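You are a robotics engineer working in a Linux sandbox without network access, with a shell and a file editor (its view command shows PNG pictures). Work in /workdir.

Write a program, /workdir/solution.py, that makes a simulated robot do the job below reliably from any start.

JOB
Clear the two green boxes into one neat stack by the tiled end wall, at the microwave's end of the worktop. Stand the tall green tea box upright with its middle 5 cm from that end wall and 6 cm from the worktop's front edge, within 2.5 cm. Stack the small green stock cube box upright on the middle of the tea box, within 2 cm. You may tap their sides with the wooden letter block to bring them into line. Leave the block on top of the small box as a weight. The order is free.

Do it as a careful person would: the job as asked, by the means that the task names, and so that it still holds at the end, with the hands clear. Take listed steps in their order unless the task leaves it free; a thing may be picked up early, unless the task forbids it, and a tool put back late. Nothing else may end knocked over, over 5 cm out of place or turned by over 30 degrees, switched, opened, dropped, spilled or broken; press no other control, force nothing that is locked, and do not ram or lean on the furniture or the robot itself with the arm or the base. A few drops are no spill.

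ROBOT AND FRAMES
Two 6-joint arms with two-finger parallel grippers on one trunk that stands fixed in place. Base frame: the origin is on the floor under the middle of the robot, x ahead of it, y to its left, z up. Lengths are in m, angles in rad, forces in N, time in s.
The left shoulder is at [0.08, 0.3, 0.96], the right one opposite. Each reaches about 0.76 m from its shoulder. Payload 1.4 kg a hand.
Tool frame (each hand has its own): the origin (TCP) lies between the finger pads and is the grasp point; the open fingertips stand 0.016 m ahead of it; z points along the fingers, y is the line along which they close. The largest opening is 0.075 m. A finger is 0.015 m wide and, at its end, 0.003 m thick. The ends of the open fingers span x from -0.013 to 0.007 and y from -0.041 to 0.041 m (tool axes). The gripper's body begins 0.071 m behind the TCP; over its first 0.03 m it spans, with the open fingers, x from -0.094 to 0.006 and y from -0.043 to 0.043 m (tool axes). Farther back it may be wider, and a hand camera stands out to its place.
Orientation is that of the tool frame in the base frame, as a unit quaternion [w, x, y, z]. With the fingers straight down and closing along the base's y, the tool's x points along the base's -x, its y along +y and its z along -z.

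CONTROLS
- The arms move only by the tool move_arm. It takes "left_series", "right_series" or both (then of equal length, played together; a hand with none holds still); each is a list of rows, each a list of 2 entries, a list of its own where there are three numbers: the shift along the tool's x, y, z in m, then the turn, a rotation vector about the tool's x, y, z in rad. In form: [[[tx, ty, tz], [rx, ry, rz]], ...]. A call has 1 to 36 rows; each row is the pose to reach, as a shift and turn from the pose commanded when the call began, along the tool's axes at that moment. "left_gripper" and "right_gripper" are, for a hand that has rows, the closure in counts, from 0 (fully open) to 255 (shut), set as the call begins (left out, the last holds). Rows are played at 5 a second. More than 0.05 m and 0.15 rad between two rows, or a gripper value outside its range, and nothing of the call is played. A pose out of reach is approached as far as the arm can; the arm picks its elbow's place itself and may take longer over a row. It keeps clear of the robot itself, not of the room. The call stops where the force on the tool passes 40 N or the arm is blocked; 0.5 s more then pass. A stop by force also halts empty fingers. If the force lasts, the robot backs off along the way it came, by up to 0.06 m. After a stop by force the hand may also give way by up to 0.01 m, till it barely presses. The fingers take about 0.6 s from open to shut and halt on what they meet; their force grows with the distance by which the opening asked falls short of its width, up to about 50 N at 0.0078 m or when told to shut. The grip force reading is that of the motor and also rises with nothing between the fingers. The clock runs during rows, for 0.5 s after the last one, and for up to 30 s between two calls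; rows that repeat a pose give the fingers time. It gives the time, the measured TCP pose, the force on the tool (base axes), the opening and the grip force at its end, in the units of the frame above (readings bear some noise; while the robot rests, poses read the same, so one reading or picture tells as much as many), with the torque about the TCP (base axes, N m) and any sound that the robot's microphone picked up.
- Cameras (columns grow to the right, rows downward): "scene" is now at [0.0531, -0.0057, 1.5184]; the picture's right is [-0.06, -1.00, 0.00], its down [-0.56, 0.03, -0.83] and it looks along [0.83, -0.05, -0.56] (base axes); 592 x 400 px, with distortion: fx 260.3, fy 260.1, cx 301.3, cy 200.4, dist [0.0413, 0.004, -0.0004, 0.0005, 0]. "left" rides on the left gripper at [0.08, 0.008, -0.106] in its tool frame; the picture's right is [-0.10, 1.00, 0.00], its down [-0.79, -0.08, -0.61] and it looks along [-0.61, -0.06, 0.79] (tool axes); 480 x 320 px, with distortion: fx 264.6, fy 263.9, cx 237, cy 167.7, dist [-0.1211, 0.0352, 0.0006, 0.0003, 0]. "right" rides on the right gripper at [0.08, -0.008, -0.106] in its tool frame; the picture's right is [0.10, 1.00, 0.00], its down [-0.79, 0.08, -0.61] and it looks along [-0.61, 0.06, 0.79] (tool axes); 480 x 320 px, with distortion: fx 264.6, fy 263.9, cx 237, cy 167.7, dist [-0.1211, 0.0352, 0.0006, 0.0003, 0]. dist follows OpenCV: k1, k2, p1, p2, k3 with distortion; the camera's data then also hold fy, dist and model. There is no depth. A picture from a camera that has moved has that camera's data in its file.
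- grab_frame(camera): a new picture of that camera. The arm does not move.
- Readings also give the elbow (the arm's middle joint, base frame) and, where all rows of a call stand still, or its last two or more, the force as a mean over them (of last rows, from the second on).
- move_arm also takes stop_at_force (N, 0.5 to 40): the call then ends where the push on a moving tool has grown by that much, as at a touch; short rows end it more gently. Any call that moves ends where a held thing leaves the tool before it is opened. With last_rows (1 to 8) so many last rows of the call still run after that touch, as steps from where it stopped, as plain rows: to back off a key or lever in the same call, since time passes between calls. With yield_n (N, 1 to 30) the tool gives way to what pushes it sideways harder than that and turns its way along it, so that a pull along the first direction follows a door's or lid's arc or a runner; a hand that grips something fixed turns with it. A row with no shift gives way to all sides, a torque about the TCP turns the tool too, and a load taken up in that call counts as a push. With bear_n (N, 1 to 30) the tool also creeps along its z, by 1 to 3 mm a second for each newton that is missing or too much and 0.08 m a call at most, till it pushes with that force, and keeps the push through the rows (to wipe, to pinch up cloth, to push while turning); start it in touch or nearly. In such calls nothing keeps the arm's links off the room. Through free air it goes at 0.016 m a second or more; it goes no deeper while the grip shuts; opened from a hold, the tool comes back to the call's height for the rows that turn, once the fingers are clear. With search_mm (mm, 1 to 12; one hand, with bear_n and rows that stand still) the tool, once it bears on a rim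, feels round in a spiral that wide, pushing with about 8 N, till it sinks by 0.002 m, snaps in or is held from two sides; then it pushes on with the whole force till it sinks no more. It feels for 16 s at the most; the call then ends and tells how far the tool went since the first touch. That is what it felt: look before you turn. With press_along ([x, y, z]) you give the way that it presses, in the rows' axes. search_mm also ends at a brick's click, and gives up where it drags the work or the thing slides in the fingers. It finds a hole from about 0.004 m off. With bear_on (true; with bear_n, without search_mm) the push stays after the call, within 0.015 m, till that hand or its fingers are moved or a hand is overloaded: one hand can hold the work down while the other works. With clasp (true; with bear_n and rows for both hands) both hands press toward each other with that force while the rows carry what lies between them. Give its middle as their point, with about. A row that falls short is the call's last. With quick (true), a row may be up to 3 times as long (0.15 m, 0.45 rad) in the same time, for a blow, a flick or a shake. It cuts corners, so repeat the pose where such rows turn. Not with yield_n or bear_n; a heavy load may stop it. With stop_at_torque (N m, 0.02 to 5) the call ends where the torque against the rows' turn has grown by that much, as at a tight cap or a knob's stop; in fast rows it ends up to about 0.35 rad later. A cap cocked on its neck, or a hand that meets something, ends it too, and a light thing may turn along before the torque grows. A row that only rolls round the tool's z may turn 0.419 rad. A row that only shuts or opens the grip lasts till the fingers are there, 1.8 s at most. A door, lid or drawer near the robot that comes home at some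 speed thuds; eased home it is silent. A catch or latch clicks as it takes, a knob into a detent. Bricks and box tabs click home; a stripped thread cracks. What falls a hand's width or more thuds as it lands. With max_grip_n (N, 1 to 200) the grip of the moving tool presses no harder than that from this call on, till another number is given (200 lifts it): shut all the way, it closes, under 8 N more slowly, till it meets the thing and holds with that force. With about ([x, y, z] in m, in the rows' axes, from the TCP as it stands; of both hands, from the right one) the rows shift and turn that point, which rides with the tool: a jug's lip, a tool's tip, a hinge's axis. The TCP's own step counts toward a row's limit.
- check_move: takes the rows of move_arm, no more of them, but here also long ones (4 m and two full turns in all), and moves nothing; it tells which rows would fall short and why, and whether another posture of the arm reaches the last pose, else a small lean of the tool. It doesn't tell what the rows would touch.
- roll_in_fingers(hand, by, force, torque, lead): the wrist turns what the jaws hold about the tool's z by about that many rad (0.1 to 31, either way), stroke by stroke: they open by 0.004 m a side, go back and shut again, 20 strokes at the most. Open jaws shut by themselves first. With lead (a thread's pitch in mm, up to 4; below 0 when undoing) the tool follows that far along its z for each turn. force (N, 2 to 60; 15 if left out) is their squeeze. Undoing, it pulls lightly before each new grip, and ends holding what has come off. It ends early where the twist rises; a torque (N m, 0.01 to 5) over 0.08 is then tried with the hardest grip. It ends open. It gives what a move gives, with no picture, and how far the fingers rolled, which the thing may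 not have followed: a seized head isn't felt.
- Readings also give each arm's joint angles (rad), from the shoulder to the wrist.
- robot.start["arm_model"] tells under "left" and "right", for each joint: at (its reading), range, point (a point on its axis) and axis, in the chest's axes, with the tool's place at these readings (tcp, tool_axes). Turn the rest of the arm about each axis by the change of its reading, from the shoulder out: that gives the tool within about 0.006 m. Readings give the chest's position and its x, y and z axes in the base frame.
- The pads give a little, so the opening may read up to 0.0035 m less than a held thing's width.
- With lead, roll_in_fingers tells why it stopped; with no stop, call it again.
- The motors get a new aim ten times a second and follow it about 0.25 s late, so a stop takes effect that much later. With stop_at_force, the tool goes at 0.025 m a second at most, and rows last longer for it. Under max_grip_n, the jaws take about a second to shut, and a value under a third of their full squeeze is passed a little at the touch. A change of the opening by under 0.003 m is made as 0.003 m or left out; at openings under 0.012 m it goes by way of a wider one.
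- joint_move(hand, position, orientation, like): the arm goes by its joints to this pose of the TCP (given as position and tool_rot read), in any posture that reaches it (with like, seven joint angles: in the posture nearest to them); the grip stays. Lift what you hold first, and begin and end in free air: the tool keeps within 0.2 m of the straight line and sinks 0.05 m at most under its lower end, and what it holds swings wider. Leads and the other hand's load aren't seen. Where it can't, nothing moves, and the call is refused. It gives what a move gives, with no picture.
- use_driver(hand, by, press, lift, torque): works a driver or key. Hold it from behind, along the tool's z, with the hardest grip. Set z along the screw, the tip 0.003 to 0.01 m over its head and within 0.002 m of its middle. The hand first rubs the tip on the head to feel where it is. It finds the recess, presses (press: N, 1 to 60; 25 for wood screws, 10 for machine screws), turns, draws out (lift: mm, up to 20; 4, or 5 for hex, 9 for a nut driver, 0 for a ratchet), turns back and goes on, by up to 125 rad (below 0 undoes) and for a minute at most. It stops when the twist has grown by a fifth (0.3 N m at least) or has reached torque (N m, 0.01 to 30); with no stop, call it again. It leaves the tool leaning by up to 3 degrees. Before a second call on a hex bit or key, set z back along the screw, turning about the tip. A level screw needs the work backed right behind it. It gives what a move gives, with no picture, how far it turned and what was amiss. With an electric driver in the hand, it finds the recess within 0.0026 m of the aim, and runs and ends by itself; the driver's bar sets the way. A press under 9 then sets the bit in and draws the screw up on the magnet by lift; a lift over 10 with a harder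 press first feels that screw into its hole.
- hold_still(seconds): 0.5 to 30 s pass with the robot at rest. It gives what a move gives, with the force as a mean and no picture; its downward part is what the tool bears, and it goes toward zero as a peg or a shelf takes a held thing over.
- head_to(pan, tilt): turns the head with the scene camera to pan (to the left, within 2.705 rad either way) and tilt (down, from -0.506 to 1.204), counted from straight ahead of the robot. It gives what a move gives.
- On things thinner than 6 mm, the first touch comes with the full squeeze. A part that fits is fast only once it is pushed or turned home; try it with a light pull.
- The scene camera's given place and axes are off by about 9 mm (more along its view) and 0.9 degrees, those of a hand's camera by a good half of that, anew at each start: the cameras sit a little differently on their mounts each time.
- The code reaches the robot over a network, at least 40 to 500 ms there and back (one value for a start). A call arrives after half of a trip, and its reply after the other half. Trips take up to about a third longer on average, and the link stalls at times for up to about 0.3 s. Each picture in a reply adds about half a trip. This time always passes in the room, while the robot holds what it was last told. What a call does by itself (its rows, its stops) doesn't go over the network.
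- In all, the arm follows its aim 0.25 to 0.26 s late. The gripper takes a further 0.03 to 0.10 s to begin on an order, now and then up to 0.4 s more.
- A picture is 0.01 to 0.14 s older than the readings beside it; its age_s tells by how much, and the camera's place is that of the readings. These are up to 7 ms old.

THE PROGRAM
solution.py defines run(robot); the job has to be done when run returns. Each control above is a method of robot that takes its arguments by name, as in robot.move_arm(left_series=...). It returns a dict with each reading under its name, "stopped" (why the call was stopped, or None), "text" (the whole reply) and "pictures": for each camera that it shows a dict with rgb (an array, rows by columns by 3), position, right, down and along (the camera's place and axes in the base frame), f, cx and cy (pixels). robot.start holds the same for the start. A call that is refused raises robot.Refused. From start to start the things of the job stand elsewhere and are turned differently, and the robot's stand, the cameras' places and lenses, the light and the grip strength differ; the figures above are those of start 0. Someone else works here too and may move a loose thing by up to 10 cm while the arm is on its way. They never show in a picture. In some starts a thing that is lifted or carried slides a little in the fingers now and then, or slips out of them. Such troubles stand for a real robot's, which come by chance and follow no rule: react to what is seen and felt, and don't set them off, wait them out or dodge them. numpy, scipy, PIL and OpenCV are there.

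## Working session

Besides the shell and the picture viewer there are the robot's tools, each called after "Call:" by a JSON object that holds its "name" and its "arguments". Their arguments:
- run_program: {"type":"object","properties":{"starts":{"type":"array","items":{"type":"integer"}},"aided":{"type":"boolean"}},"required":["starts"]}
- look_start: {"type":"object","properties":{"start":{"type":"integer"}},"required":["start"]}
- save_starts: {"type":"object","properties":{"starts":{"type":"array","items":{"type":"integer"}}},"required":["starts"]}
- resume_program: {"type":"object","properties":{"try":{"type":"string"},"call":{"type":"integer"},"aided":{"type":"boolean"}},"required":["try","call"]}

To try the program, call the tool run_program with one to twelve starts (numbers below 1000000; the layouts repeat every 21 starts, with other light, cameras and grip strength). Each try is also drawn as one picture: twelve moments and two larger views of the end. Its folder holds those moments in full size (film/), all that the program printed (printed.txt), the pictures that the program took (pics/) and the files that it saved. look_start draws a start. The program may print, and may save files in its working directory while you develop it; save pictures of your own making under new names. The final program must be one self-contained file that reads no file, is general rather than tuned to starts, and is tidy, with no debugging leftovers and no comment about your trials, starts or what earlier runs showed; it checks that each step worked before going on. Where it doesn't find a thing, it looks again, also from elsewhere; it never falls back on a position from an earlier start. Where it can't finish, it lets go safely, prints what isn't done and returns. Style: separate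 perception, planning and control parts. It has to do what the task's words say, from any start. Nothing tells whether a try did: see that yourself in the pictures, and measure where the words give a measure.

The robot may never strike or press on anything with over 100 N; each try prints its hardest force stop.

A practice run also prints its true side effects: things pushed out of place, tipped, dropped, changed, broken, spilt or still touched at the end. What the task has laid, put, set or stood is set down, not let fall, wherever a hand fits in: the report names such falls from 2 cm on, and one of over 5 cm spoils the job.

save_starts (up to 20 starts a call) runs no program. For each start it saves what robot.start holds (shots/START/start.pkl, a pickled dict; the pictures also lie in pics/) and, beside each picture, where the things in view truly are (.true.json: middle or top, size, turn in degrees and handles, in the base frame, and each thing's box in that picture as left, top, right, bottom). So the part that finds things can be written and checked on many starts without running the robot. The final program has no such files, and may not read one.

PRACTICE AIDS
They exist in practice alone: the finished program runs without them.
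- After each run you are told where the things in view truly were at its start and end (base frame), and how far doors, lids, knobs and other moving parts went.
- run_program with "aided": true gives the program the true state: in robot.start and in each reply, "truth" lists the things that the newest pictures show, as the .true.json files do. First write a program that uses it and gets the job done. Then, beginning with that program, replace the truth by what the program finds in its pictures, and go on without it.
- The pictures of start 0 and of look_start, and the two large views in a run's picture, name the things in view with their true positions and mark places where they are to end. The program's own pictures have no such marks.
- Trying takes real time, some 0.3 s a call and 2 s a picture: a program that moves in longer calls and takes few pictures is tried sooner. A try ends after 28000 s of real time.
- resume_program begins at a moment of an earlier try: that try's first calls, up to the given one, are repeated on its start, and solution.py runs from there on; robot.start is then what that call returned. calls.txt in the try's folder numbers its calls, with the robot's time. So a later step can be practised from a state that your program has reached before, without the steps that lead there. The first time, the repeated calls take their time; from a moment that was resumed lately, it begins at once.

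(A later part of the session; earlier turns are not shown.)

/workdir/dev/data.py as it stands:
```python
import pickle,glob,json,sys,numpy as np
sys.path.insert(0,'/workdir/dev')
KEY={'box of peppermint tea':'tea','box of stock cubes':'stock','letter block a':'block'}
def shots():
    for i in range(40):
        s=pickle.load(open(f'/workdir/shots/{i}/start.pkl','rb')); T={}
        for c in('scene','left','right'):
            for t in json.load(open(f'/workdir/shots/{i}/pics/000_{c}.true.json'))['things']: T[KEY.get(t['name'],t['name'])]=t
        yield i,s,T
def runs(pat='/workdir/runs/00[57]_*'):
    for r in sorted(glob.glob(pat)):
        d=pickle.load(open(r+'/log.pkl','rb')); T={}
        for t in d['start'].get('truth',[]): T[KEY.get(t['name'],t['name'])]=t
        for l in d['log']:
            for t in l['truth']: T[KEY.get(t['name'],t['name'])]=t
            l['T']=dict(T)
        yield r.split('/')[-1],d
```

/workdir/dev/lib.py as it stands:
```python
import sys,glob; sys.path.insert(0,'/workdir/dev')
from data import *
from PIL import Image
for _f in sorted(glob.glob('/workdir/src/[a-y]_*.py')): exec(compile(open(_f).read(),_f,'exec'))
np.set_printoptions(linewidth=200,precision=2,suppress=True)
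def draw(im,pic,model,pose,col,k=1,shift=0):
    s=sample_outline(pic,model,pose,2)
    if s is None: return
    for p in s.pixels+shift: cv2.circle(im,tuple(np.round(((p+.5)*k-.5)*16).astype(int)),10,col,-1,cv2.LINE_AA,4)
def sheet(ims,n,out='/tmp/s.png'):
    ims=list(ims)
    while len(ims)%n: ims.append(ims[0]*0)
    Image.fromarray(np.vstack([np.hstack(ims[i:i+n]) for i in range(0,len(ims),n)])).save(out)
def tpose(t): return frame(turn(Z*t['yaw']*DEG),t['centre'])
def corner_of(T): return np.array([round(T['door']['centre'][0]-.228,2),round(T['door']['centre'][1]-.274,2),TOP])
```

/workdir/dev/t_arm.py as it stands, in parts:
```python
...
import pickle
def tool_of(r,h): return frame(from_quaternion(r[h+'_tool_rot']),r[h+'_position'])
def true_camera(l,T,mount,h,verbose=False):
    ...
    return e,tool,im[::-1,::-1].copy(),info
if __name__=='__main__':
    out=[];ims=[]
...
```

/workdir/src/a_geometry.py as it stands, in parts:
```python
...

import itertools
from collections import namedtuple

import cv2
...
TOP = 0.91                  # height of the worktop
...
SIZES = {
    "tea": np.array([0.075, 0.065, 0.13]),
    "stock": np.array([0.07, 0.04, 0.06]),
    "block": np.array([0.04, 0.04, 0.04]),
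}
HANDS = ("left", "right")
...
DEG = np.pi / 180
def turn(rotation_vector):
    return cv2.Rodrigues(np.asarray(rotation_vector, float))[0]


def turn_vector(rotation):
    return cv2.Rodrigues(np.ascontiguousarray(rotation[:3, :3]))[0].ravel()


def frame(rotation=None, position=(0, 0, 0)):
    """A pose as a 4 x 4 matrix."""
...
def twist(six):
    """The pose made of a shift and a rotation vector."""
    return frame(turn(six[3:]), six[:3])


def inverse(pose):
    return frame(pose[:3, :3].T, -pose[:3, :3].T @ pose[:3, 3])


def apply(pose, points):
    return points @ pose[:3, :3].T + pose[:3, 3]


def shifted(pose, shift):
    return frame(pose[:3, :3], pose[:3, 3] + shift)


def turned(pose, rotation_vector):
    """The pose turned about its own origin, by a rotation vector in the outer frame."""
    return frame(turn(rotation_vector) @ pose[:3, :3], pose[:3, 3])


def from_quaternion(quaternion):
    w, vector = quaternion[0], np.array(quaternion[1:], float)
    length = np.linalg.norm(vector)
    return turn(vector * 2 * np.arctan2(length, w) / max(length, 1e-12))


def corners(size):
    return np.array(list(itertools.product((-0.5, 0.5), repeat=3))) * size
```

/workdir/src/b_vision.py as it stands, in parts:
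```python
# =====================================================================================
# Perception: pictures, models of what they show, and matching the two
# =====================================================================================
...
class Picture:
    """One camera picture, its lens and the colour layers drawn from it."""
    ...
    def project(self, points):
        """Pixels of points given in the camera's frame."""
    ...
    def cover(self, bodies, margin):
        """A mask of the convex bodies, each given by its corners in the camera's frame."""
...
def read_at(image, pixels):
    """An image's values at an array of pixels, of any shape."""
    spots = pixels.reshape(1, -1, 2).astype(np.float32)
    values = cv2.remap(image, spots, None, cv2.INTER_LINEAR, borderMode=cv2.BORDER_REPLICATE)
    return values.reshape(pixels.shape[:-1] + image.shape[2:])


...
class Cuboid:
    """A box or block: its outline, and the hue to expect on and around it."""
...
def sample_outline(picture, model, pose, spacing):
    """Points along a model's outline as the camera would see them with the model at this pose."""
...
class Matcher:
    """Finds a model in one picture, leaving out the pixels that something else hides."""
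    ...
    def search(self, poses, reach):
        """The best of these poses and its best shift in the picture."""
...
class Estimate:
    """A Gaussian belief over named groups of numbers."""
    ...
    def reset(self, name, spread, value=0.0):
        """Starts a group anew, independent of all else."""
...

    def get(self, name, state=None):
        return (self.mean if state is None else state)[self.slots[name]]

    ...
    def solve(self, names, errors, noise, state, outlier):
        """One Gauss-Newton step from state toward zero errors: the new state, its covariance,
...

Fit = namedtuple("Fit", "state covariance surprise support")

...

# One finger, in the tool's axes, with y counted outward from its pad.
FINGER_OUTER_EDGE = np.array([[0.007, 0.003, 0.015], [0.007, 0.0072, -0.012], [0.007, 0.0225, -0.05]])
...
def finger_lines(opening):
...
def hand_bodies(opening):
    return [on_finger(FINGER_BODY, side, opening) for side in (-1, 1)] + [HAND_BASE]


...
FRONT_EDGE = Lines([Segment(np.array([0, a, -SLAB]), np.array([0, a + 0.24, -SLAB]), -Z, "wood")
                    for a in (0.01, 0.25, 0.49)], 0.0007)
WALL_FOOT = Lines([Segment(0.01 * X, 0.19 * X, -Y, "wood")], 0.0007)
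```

```bash
cd /workdir
python - <<'E'
import re
s=open('/workdir/src/b_vision.py').read()
a=s.index('Fit = namedtuple'); b=s.index('# One finger')
s=s[:a]+'''Track = namedtuple("Track", "name groups pose_of matcher pose shift")
Fit = namedtuple("Fit", "state covariance surprise support")


def fit_outlines(estimate, tracks):
    """Refines the matches of one picture together. A track's pose_of(state) is its model's pose in the
    camera and depends on its groups; its pose and shift tell where the search found it."""
    state, groups = estimate.mean, sorted({group for track in tracks for group in track.groups})
    for reach, outliers in ((3.5, (1e3, 4.0, 2.0)), (2.5, (1.5, 1.0)), (2.0, (1.0,))):
        edges = [track.matcher.edges(track.pose, track.shift, reach) for track in tracks]
        seen = [(track, found, noise) for track, (found, noise, _) in zip(tracks, edges) if found]
        support = {track.name: edge[2] for track, edge in zip(tracks, edges)}
        if not seen:
            return Fit(estimate.mean, estimate.covariance, np.inf, support)

        def errors(trial):
            return np.concatenate([
                ((track.matcher.picture.project(apply(track.pose_of(trial), found.points)) - found.pixels)
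                 * found.normals).sum(axis=1) for track, found, _ in seen])

        noises = np.concatenate([noise for _, _, noise in seen])
        for outlier in outliers:
            state, covariance, surprise = estimate.solve(groups, errors, noises, state, outlier)
        tracks = [track._replace(pose=track.pose_of(state), shift=0) for track in tracks]
    return Fit(state, covariance, surprise, support)


'''+s[b:]
open('/workdir/src/b_vision.py','w').write(s)
s=open('/workdir/src/a_geometry.py').read()
s=s.replace("import itertools\n","import itertools\nimport math\n")
s+='''def angle_between(first, second):
    cosine = (np.trace(first[:3, :3].T @ second[:3, :3]) - 1) / 2
    return math.acos(min(1.0, max(-1.0, cosine)))


def wrapped(angle, period=2 * np.pi):
    return (angle + period / 2) % period - period / 2


def heading(azimuth):
    return np.array([math.cos(azimuth), math.sin(azimuth), 0.0])


def hand_axes(azimuth, pitch, roll=0.0):
    """Tool axes for fingers that point toward azimuth, raised by pitch from straight down."""
    along = math.sin(pitch) * heading(azimuth) - math.cos(pitch) * Z
    across = heading(azimuth + np.pi / 2)
    under = -math.cos(pitch) * heading(azimuth) - math.sin(pitch) * Z
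    return np.column_stack([under, across, along]) @ turn(roll * Z)


def upward_axis(pose):
    """Which of a box's axes is nearest to upright."""
    return int(np.argmax(np.abs(pose[2, :3])))


def half_height(name, pose):
    return np.abs(pose[2, :3]) @ SIZES[name] / 2


def levelled(pose):
    """The pose of a box once it has settled on the face that is lowest."""
    up = pose[:3, upward_axis(pose)]
    lean = np.cross(up * np.sign(up[2]), Z)
    sine = np.linalg.norm(lean)
    return turned(pose, lean * math.asin(min(sine, 1.0)) / max(sine, 1e-9))


def resting(name, pose, support):
    """The pose levelled and set on a support of that height."""
    pose = levelled(pose)
    return shifted(pose, Z * (support + half_height(name, pose) - pose[2, 3]))


Posture = namedtuple("Posture", "slack points axes")
UPPER_ARM, FOREARM, WRIST_LINK, ELBOW_SET = 0.264, 0.2523, 0.074, 0.2405
JOINT_RANGES = ((-1.53, 2.05), (0.04, 3.05), (-1.53, 1.53), (-1.53, 1.53), (-2.05, 2.05))


def solve_arm(hand, tool):
    """Where an arm's joints lie for a tool pose, and its slack to the limits of reach (roughly, in m)."""
    base = np.array([0.06, 0.3 if hand == "left" else -0.3, 0.96])
    along = tool[:3, 2]
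    wrist = tool[:3, 3] - 0.1664 * along - 0.044 * tool[:3, 0]
    azimuth = math.atan2(wrist[1] - base[1], wrist[0] - base[0])
    out, side = heading(azimuth), heading(azimuth + np.pi / 2)
    yaw, rise = math.asin(max(-1.0, min(1.0, along @ side))), math.atan2(along[2], along @ out)
    link_normal = math.sin(rise) * out - math.cos(rise) * Z
    shoulder = base + 0.02 * out
    bend_point = wrist - WRIST_LINK * (math.cos(rise) * out + math.sin(rise) * Z)
    run, climb = (bend_point - shoulder) @ out, bend_point[2] - shoulder[2]
    span = math.hypot(run, climb)
    bend = math.acos(max(-1.0, min(1.0, (span ** 2 - UPPER_ARM ** 2 - FOREARM ** 2) / (2 * UPPER_ARM * FOREARM))))
    lift = math.atan2(climb, run) + math.atan2(FOREARM * math.sin(bend), UPPER_ARM + FOREARM * math.cos(bend))
    elbow = shoulder + UPPER_ARM * (math.cos(lift) * out + math.sin(lift) * Z)
    roll = math.atan2(-tool[:3, 1] @ link_normal, tool[:3, 0] @ link_normal)
    angles = (np.pi / 2 - lift, bend + ELBOW_SET, lift - bend - rise - ELBOW_SET, yaw, roll)
    room = min(min(angle - low, high - angle) for angle, (low, high) in zip(angles, JOINT_RANGES))
    return Posture(min(UPPER_ARM + FOREARM - span, 0.12 * room),
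                   np.array([base, shoulder, elbow, bend_point, wrist, wrist]),
                   np.array([Z, side, side, side, link_normal, along]))


'''
open('/workdir/src/a_geometry.py','w').write(s)
E
cat > src/c_world.py <<'E'
RESTING_TURNS = {
    "tea": [np.eye(3), turn(X * np.pi / 2), turn(Y * np.pi / 2)],
    "stock": [np.eye(3), turn(X * np.pi), turn(X * np.pi / 2), turn(Y * np.pi / 2)],
    "block": [np.eye(3)],
}
CARRIERS = {"tea": [], "stock": ["tea"], "block": ["tea", "stock"]}


class World:
    """What the pictures have shown: the things, the worktop's corner, and how cameras and arms err."""

    FOUND = 0.5
    SUPPORTED = 0.6
    SURPRISING = 30
    WANDER = np.array([0.002] * 3 + [0.5 * DEG] * 3)

    def __init__(self, readings):
        self.estimate = Estimate()
        self.estimate.reset("scene", [0.004, 0.004, 0.008] + [0.55 * DEG] * 3)
        self.estimate.reset("corner", [0.1, 0.1], [0.5, -0.5])
        for hand in HANDS:
            self.estimate.reset(hand + " mount", [0.003, 0.003, 0.007] + [0.5 * DEG] * 3)
            self.estimate.reset(hand + " joints", np.array([0.9, 1.2, 1.2, 2.2, 1.7, 2.0]) * DEG)
            self.estimate.reset(hand + " fixed", [0.002] * 3 + [0.6 * DEG] * 3)
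            self.estimate.reset(hand + " wander", self.WANDER)
        self.last_looked_from = dict(readings)
        self.mounts, self.calibrated = {}, set()
        self.turns, self.holders = {}, {}
        self.corner_found = False

    # ---- the current belief

    def corner(self, state=None):
        return np.append(self.estimate.get("corner", state), TOP)

    def knows(self, name):
        return name in self.turns

    def pose(self, name, state=None):
        """A thing's pose in the base frame or, while it is held, in the tool's frame."""
        value = self.estimate.get(name, state)
        return frame(turn(value[3:]) @ self.turns[name], value[:3])

    def loose_things(self):
        return {name: self.pose(name) for name in self.turns if name not in self.holders}

    def arm_error(self, hand, tool):
        """A function of the state: the true tool pose in the frame of the pose that the arm reads."""
        posture = solve_arm(hand, tool)
        moves = np.hstack([np.cross(posture.axes, tool[:3, 3] - posture.points) @ tool[:3, :3],
                           posture.axes @ tool[:3, :3]])
        get = self.estimate.get
        return lambda state=None: twist(get(hand + " joints", state) @ moves + get(hand + " fixed", state)
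                                        + get(hand + " wander", state))

    def true_tool(self, hand, reading):
        return reading @ self.arm_error(hand, reading)()

    def reading_for(self, hand, tool):
        """What the arm will read when its tool truly has this pose."""
        reading = tool
        for _ in range(2):
            reading = tool @ inverse(self.arm_error(hand, reading)())
        return reading

    # ---- what the hands do to things

    def put(self, name, pose, spread, holder=None):
        self.forget(name)
        self.turns[name] = pose[:3, :3]
        self.estimate.reset(name, spread, np.append(pose[:3, 3], np.zeros(3)))
        if holder:
            self.holders[name] = holder

    def put_resting(self, name, pose, shift_spread, turn_spread):
        self.put(name, pose, [shift_spread, shift_spread, 0.0005, 0.002, 0.002, turn_spread])

    def put_held(self, name, hand, pose):
        self.put(name, pose, [0.004, 0.0015, 0.004, 2 * DEG, 3 * DEG, 2 * DEG], hand)

    def forget(self, name):
        self.turns.pop(name, None)
        self.holders.pop(name, None)

    # ---- views

    def scene_view(self, data):
        picture = Picture(data)
        return View(self, picture, None, ["scene"],
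                    lambda state: picture.given_pose @ twist(self.estimate.get("scene", state)), [])

    def hand_view(self, hand, data, reading, opening):
        picture = Picture(data)
        self.mounts.setdefault(hand, inverse(reading) @ picture.given_pose)
        before, self.last_looked_from[hand] = self.last_looked_from[hand], reading
        travel = np.linalg.norm(reading[:3, 3] - before[:3, 3]) / 0.2 + angle_between(reading, before) / 0.7
        self.estimate.fade(hand + " wander", math.exp(-travel - 0.03), self.WANDER)
        if hand not in self.calibrated and hand not in self.holders.values() and opening > 0.05:
            self.calibrate_mount(hand, picture, opening)
        error = self.arm_error(hand, reading)
        fingers = [apply(inverse(self.mount(hand)), body) for body in hand_bodies(opening)]
        return View(self, picture, hand, [hand + part for part in (" joints", " fixed", " wander", " mount")],
                    lambda state: reading @ error(state) @ self.mount(hand, state), fingers)

    def mount(self, hand, state=None):
        return self.mounts[hand] @ twist(self.estimate.get(hand + " mount", state))

    def calibrate_mount(self, hand, picture, opening):
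        """Finds how a hand's camera sits from the outline of its own fingers."""
        matcher = Matcher(picture, finger_lines(opening), picture.cover([], 0))
        poses = [shifted(inverse(self.mount(hand)), Z * depth) for depth in np.arange(-0.021, 0.022, 0.003)]
        match = matcher.search(poses, 22)
        fit = fit_outlines(self.estimate, [Track("fingers", [hand + " mount"], lambda s: inverse(self.mount(hand, s)),
                                                 matcher, poses[match.index], match.shift)])
        if fit.support["fingers"] > 0.9 and fit.surprise < self.SURPRISING:
            self.estimate.accept(fit)
            self.calibrated.add(hand)


class View:
    """One picture, and the ways to learn about the world from it."""

    def __init__(self, world, picture, hand, groups, camera_of, screens):
        self.world, self.estimate, self.picture, self.hand = world, world.estimate, picture, hand
        self.groups, self.screens, self.camera_of = groups, screens, camera_of

    def from_base(self, state=None):
        return inverse(self.camera_of(state))

    def subject(self, name):
        """A model, the groups that its pose in the camera depends on, and that pose as a function."""
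        world = self.world
        if name in ("edge", "wall"):
            return (FRONT_EDGE if name == "edge" else WALL_FOOT, self.groups + ["corner"],
                    lambda state: self.from_base(state) @ frame(None, world.corner(state)))
        if name in world.holders:
            return (Cuboid(name), [self.hand + " mount", name],
                    lambda state: inverse(world.mount(self.hand, state)) @ world.pose(name, state))
        return Cuboid(name), self.groups + [name], lambda state: self.from_base(state) @ world.pose(name, state)

    def things(self):
        return [name for name in self.world.turns if self.world.holders.get(name, self.hand) == self.hand]

    def matcher(self, name, model, depth):
        """A matcher that leaves out the fingers, things in front, and the other green box."""
        bodies = list(self.screens)
        for other in self.things():
            pose = self.subject(other)[2](None)
            if other != name and (pose[2, 3] < depth or {name, other} == {"tea", "stock"}):
                bodies.append(apply(pose, corners(SIZES[other])))
        return Matcher(self.picture, model, self.picture.cover(bodies, 3 if self.hand else 2))

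    def track(self, name, leeway=0.0):
        """Searches near the expected place, and up to leeway (m) beyond what the belief allows."""
        model, groups, pose_of = self.subject(name)
        pose = pose_of(None)
        samples = sample_outline(self.picture, model, pose, 7)
        if samples is None or len(samples.points) < 6:
            return None
        middle = samples.points.mean(axis=0, keepdims=True) if model.hue is None else np.zeros((1, 3))
        centre = apply(pose, middle)[0]
        if centre[2] < 0.05:
            return None
        matcher = self.matcher(name, model, np.inf if model.hue is None else centre[2])
        if (read_at(matcher.hidden, samples.pixels) == 0).mean() < 0.3:
            return None
        spread = self.estimate.spread(groups, lambda state: np.append(
            apply(pose_of(state), middle), turn_vector(pose_of(state) @ inverse(pose))))
        sight = centre / np.linalg.norm(centre)
        reach = (3 * spread[:2].max() + leeway) * self.picture.focal[0] / centre[2] + 3
        if model.hue is None:
            poses = [frame(turn(sight * roll)) @ pose for roll in ladder(2.5 * spread[5], DEG)]
        else:
            upright = self.from_base()[:3, 2]
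            poses = [shifted(turned(pose, upright * yaw), sight * depth)
                     for depth in ladder(2.5 * spread[2] + leeway, 0.035 * centre[2])
                     for yaw in ladder(2 * np.linalg.norm(spread[3:] * upright), 9 * DEG)]
        match = matcher.search(poses, reach)
        if match.score < World.FOUND:
            return None
        return Track(name, groups, pose_of, matcher, poses[match.index], match.shift)

    def learn(self, focus=()):
        """Fits all that is where it is expected. Things in focus are sought more widely, and may have
        shifted. Returns the names of what was seen."""
        before = self.estimate.snapshot()
        tracks = []
        for name in ["edge", *focus, *(other for other in self.things() if other not in focus), "wall"]:
            track = self.track(name, 0.012 if name in focus else 0.0)
            if track:
                tracks.append(track)
                if name == "edge":
                    fit = fit_outlines(self.estimate, tracks)
                    if fit.surprise < World.SURPRISING:
                        self.estimate.accept(fit)
        self.estimate.accept(before)
        loosened = False
        while tracks:
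            fit = fit_outlines(self.estimate, tracks)
            worst = min(tracks, key=lambda track: fit.support[track.name])
            if fit.surprise < World.SURPRISING and fit.support[worst.name] > World.SUPPORTED:
                self.estimate.accept(fit)
                return {track.name for track in tracks}
            doubted = [track.name for track in tracks if track.name in focus]
            if doubted and not loosened and (worst.name in focus or fit.surprise >= World.SURPRISING):
                for name in doubted:
                    self.loosen(name)
                loosened = True
            else:
                tracks = [track for track in tracks if track is not worst]
        self.estimate.accept(before)
        return set()

    def loosen(self, name):
        if name in self.world.holders:
            self.estimate.loosen(name, [0.01, 0, 0.01, 0, 10 * DEG, 0])
        else:
            self.estimate.loosen(name, [0.015, 0.015, 0, 0, 0, 10 * DEG])

    def find_corner(self):
        """Sweeps the front edge and then the foot of the end wall through the picture."""
        for index, (name, way) in enumerate((("edge", X), ("wall", Y))):
            model, groups, pose_of = self.subject(name)
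            matcher = Matcher(self.picture, model, self.picture.cover([], 0))
            start, axis = pose_of(None), self.from_base()[:3, :3] @ way
            poses = [shifted(start, axis * step) for step in ladder(0.2, 0.005)]
            match = matcher.search(poses, 1)
            fit = fit_outlines(self.estimate, [Track(name, groups, pose_of, matcher, poses[match.index], match.shift)])
            if match.score < World.FOUND or fit.support[name] < World.SUPPORTED:
                self.estimate.reset("corner", [0.1, 0.1], [0.5, -0.5])
                return
            self.estimate.accept(fit)
        self.world.corner_found = True

    def blobs(self, name, hidden):
        """Middles and radii of the patches that have the thing's telling colour."""
        layers = self.picture.layers
        if name == "block":
            usual = cv2.blur(layers["red"], (41, 41))
            mask = (layers["red"] > np.maximum(usual, 0.2) + 0.13) & (layers["blue"] > -0.4)
        else:
            mask = self.picture.hues["green"] > 0.3
        mask = cv2.morphologyEx((mask & (hidden == 0)).astype(np.uint8), cv2.MORPH_CLOSE, np.ones((5, 5), np.uint8))
        _, _, stats, middles = cv2.connectedComponentsWithStats(mask)
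        return [(middle, max(stat[2:4]) / 2) for stat, middle in zip(stats[1:], middles[1:])
                if stat[4] > (5 if name == "block" else 25)]

    def places(self, name):
        """Points on the worktop and on other things, where this one could be standing."""
        ahead, along = np.mgrid[0:0.29:0.01, 0.01:1.1:0.01].reshape(2, -1)
        free = (ahead < 0.2) | (along > 0.44)
        groups = [np.column_stack([ahead, along, 0 * ahead])[free] + self.world.corner()]
        for other, pose in self.world.loose_things().items():
            if other in CARRIERS[name]:
                groups.append((pose[:3, 3] + Z * half_height(other, pose))[None])
        return groups

    def find(self, name):
        """Searches the whole worktop for a thing whose place is not known."""
        self.world.forget(name)
        model, camera = Cuboid(name), self.from_base()
        matcher = self.matcher(name, model, 0.0)
        period = np.pi / 2 if name == "block" else np.pi
        best = (World.FOUND, None)
        for (middle, radius), places in itertools.product(self.blobs(name, matcher.hidden), self.places(name)):
            seen = apply(camera, places + Z * model.size[2] / 2)
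            size = model.size.max() * self.picture.focal[0] / np.maximum(seen[:, 2], 0.05)
            miss = np.linalg.norm(self.picture.project(seen) - middle, axis=1)
            near = np.flatnonzero((miss < 0.6 * size + radius) & (seen[:, 2] > 0.1) & (radius > 0.1 * size))
            depths = np.round(np.log(seen[near, 2]) / (0.08 if self.hand else 10))
            for depth in set(depths):
                index = min(near[depths == depth], key=lambda i: miss[i])
                for tipped, rest in enumerate(RESTING_TURNS[name]):
                    turns = [turn(Z * yaw) @ rest for yaw in np.arange(0, period, 10 * DEG)]
                    if name == "stock" and tipped > 1:
                        turns += [turn(Z * np.pi) @ rotation for rotation in turns]
                    score, pose = self.scan(name, matcher, turns, places[index], radius + 0.4 * size[index])
                    best = max(best, (score - 0.03 * bool(tipped), pose), key=lambda entry: entry[0])
        if best[1] is not None:
            self.world.put_resting(name, best[1], 0.01, 6 * DEG)
            if name not in self.learn([name]):
                self.world.forget(name)

    def scan(self, name, matcher, turns, place, reach):
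        """The best pose near a place, among these turns, and its score."""
        camera, support = self.from_base(), place[2]
        for reach in (reach, 4):
            poses = [resting(name, frame(rotation, place), support) for rotation in turns]
            match = matcher.search([camera @ pose for pose in poses], reach)
            centre = poses[match.index][:3, 3]
            pixels = self.picture.project(apply(camera, centre + 0.001 * np.array([0 * X, X, Y])))
            slopes = (pixels[1:] - pixels[0]).T / 0.001
            place = centre + np.append(np.linalg.lstsq(slopes, match.shift, rcond=0.25)[0], 0)
        return match.score, resting(name, frame(turns[match.index], place), support)


E
python - <<'E'
s=open('/workdir/src/b_vision.py').read()
s=s.replace('''    def get(self, name''','''    def fade(self, name, keep, spread):
        """Lets a group drift back toward zero and its usual spread."""
        scale = np.ones(len(self.mean))
        scale[self.slots[name]] = keep
        self.mean, self.covariance = self.mean * scale, self.covariance * np.outer(scale, scale)
        self.loosen(name, spread * math.sqrt(1 - keep ** 2))

    def snapshot(self):
        return Fit(self.mean.copy(), self.covariance.copy(), 0.0, {})

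    def accept(self, fit):
        self.mean, self.covariance = fit.state.copy(), (fit.covariance + fit.covariance.T) / 2

    def get(self, name''')
open('/workdir/src/b_vision.py','w').write(s)
s=open('/workdir/src/a_geometry.py').read()
s=s.replace('''def heading(''','''def ladder(extent, step):
    """Evenly spaced values around zero that cover -extent to extent."""
    count = int(extent / step + 0.5)
    return np.arange(-count, count + 1) * step


def heading(''')
open('/workdir/src/a_geometry.py','w').write(s)
E
cat > dev/t_survey.py <<'E'
from lib import *
import time
def tool_of(r,h): return frame(from_quaternion(r[h+'_tool_rot']),r[h+'_position'])
def yawof(p): return math.atan2(p[1,0],p[0,0])/DEG
def report(w,T):
    c=w.corner()-corner_of(T); s='corner %s'%(c[:2]*1e3).round()
    for n in SIZES:
        if not w.knows(n): s+=' | %s --%s'%(n,'' if n in T else '(hidden)'); continue
        p=w.pose(n)
        if n in T: s+=' | %s %s %.0f%s'%(n,((p[:3,3]-T[n]['centre']-c)*1e3).round()[:2],wrapped(yawof(p)-T[n]['yaw'],90 if n=='block' else 180),'' if p[2,2]>.9 and abs(p[2,3]-T[n]['centre'][2])<.005 else ' TIP')
        else: s+=' | %s ?? %s'%(n,p[:3,3])
    return s
def overlay(v,rgb,k=1):
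    im=cv2.resize(rgb,None,fx=k,fy=k,interpolation=cv2.INTER_CUBIC)
    for n in ['edge','wall']+v.things():
        m,_,po=v.subject(n); draw(im,v.picture,m,po(None),(255,0,255),k)
    return im
if __name__=='__main__':
  ims=[]
  for i,s,T in shots():
    t0=time.time(); w=World({h:tool_of(s,h) for h in HANDS}); v=w.scene_view(s['pictures']['scene']); v.find_corner()
    for n in SIZES: v.find(n)
    print(i,'%.1fs'%(time.time()-t0),w.corner_found,report(w,T)); ims.append(overlay(v,s['pictures']['scene']['rgb']))
E
cd dev; python t_survey.py
```

```text
0 1.9s False corner [-16.  40.] | tea [ -2. -46.] 0 | stock [ -1. -52.] -1 | block [ -1. -49.] 2
1 0.8s True corner [ -1. 201.] | tea [  -1. -189.] -2 | stock -- | block [  -1. -190.] 3
2 2.0s False corner [-5. 40.] | tea [ -3. -44.] -0 | stock ?? [ 0.76 -0.37  0.94] | block [ -4. -43.] 2
3 1.4s True corner [ -1. 179.] | tea [  -1. -178.] 0 | stock -- | block [  -1. -179.] 1
4 0.8s True corner [ -4. 199.] | tea [  -4. -197.] 1 | stock -- | block [310. -33.] 27
5 0.9s True corner [ 18. 207.] | tea [  -3. -214.] 0 | stock -- | block [  -1. -214.] 2
6 1.9s False corner [ -5. -10.] | tea [-4. 14.] -3 | stock [-3. 17.] -3 | block [-3. 16.] 5
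7 1.6s True corner [  8. 175.] | tea [  -3. -188.] 0 | stock [  -3. -191.] -1 | block [321.   1.] 3
8 1.7s True corner [  7. 186.] | tea [  -3. -189.] -2 | stock [  -3. -189.] -1 | block [  -3. -189.] 0
9 1.6s False corner [ 1. 40.] | tea [ -3. -37.] 1 | stock [ -3. -33.] -13 | block [306. 349.] 36
10 1.8s True corner [ -6. 220.] | tea [  -8. -208.] 0 | stock [  -7. -204.] 1 | block --
11 0.8s False corner [-7. 40.] | tea [ -3. -39.] 0 | stock -- | block [ -4. -37.] 4
12 0.9s False corner [ 6. 40.] | tea [ -7. -53.] -1 | stock --(hidden) | block [ -5. -50.] -3
13 1.8s False corner [ 1. 40.] | tea [  0. -30.] -4 | stock [ -2. -31.] -2 | block [ -2. -30.] 1
14 0.9s True corner [ 19. 192.] | tea [  -1. -187.] 1 | stock --(hidden) | block [  -1. -190.] 4
15 2.2s False corner [ 7. 40.] | tea [ -4. -44.] -0 | stock [ -4. -42.] -1 | block [ -4. -43.] 0
16 1.4s True corner [ -6. 218.] | tea [  -5. -206.] -1 | stock [  -1. -202.] -1 | block [  -3. -202.] 5
17 1.7s False corner [13. 40.] | tea [ -0. -42.] -0 | stock [ -0. -46.] -3 | block [  1. -46.] -2
18 1.5s True corner [-14.   1.] | tea [-2.  3.] -1 | stock [-2.  5.] -2 | block [-3.  3.] 0
19 0.9s True corner [ -0. 203.] | tea [  -4. -195.] -2 | stock -- | block [  -3. -194.] 4
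20 0.9s True corner [  9. 188.] | tea [  -4. -184.] 1 | stock --(hidden) | block [  -2. -184.] 2
21 1.7s False corner [ 7. 40.] | tea [ -2. -43.] 1 | stock [ -0. -50.] -2 | block [318. 168.] -28
22 0.8s True corner [ 10. 201.] | tea [  -3. -192.] -3 | stock -- | block [  -3. -189.] 7
23 0.8s False corner [15. 40.] | tea [ -3. -33.] -1 | stock --(hidden) | block [ -4. -33.] 4
24 1.7s False corner [ -8. -10.] | tea [-1. 13.] -1 | stock -- | block [-1. 13.] 0
25 0.8s True corner [  5. 201.] | tea [  -3. -204.] 1 | stock -- | block [  -1. -204.] 1
26 0.8s True corner [  1. 222.] | tea [  -4. -217.] -0 | stock -- | block [  -2. -215.] 1
27 1.7s False corner [ -0. -10.] | tea [-3. -6.] 1 | stock [-2. -7.] -1 | block [-2. -6.] 1
28 1.5s True corner [ 17. 176.] | tea [  -3. -187.] 0 | stock [  -3. -189.] -2 | block [  -2. -189.] -1
29 2.2s False corner [ -2. 190.] | tea [  -4. -194.] -1 | stock [  -3. -193.] -2 | block [  -2. -193.] 3
30 1.5s False corner [10. 40.] | tea [ -4. -32.] 1 | stock [ -4. -27.] -15 | block [ -4. -33.] 1
31 1.7s True corner [ -3. 186.] | tea [  -4. -193.] 1 | stock [  -2. -194.] -2 | block [  -2. -194.] 2
32 1.6s False corner [-7. 40.] | tea [ -3. -60.] 1 | stock [206. -54.] -7 | block [ -4. -58.] 3
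33 0.9s False corner [-5. 40.] | tea [ -7. -39.] -2 | stock -- | block [292. 148.] -6
34 2.0s False corner [10. 40.] | tea [ -0. -43.] -0 | stock [ -0. -44.] -4 | block [  0. -43.] -4
35 1.0s True corner [  8. 204.] | tea [  -4. -197.] 2 | stock --(hidden) | block [  -2. -199.] 2
36 1.6s False corner [19. 40.] | tea [ -1. -27.] -1 | stock [ -1. -28.] -1 | block [ -2. -28.] 1
37 1.5s True corner [ 12. 183.] | tea [  -6. -192.] 1 | stock [  -2. -191.] 2 | block [  -4. -191.] -1
38 1.5s False corner [-3. 40.] | tea [ -4. -44.] 1 | stock [ -2. -46.] -2 | block [ -2. -47.] 0
39 1.6s True corner [ 5. -5.] | tea [0. 6.] -1 | stock [-1.  6.] -1 | block [-0.  7.] 2
```

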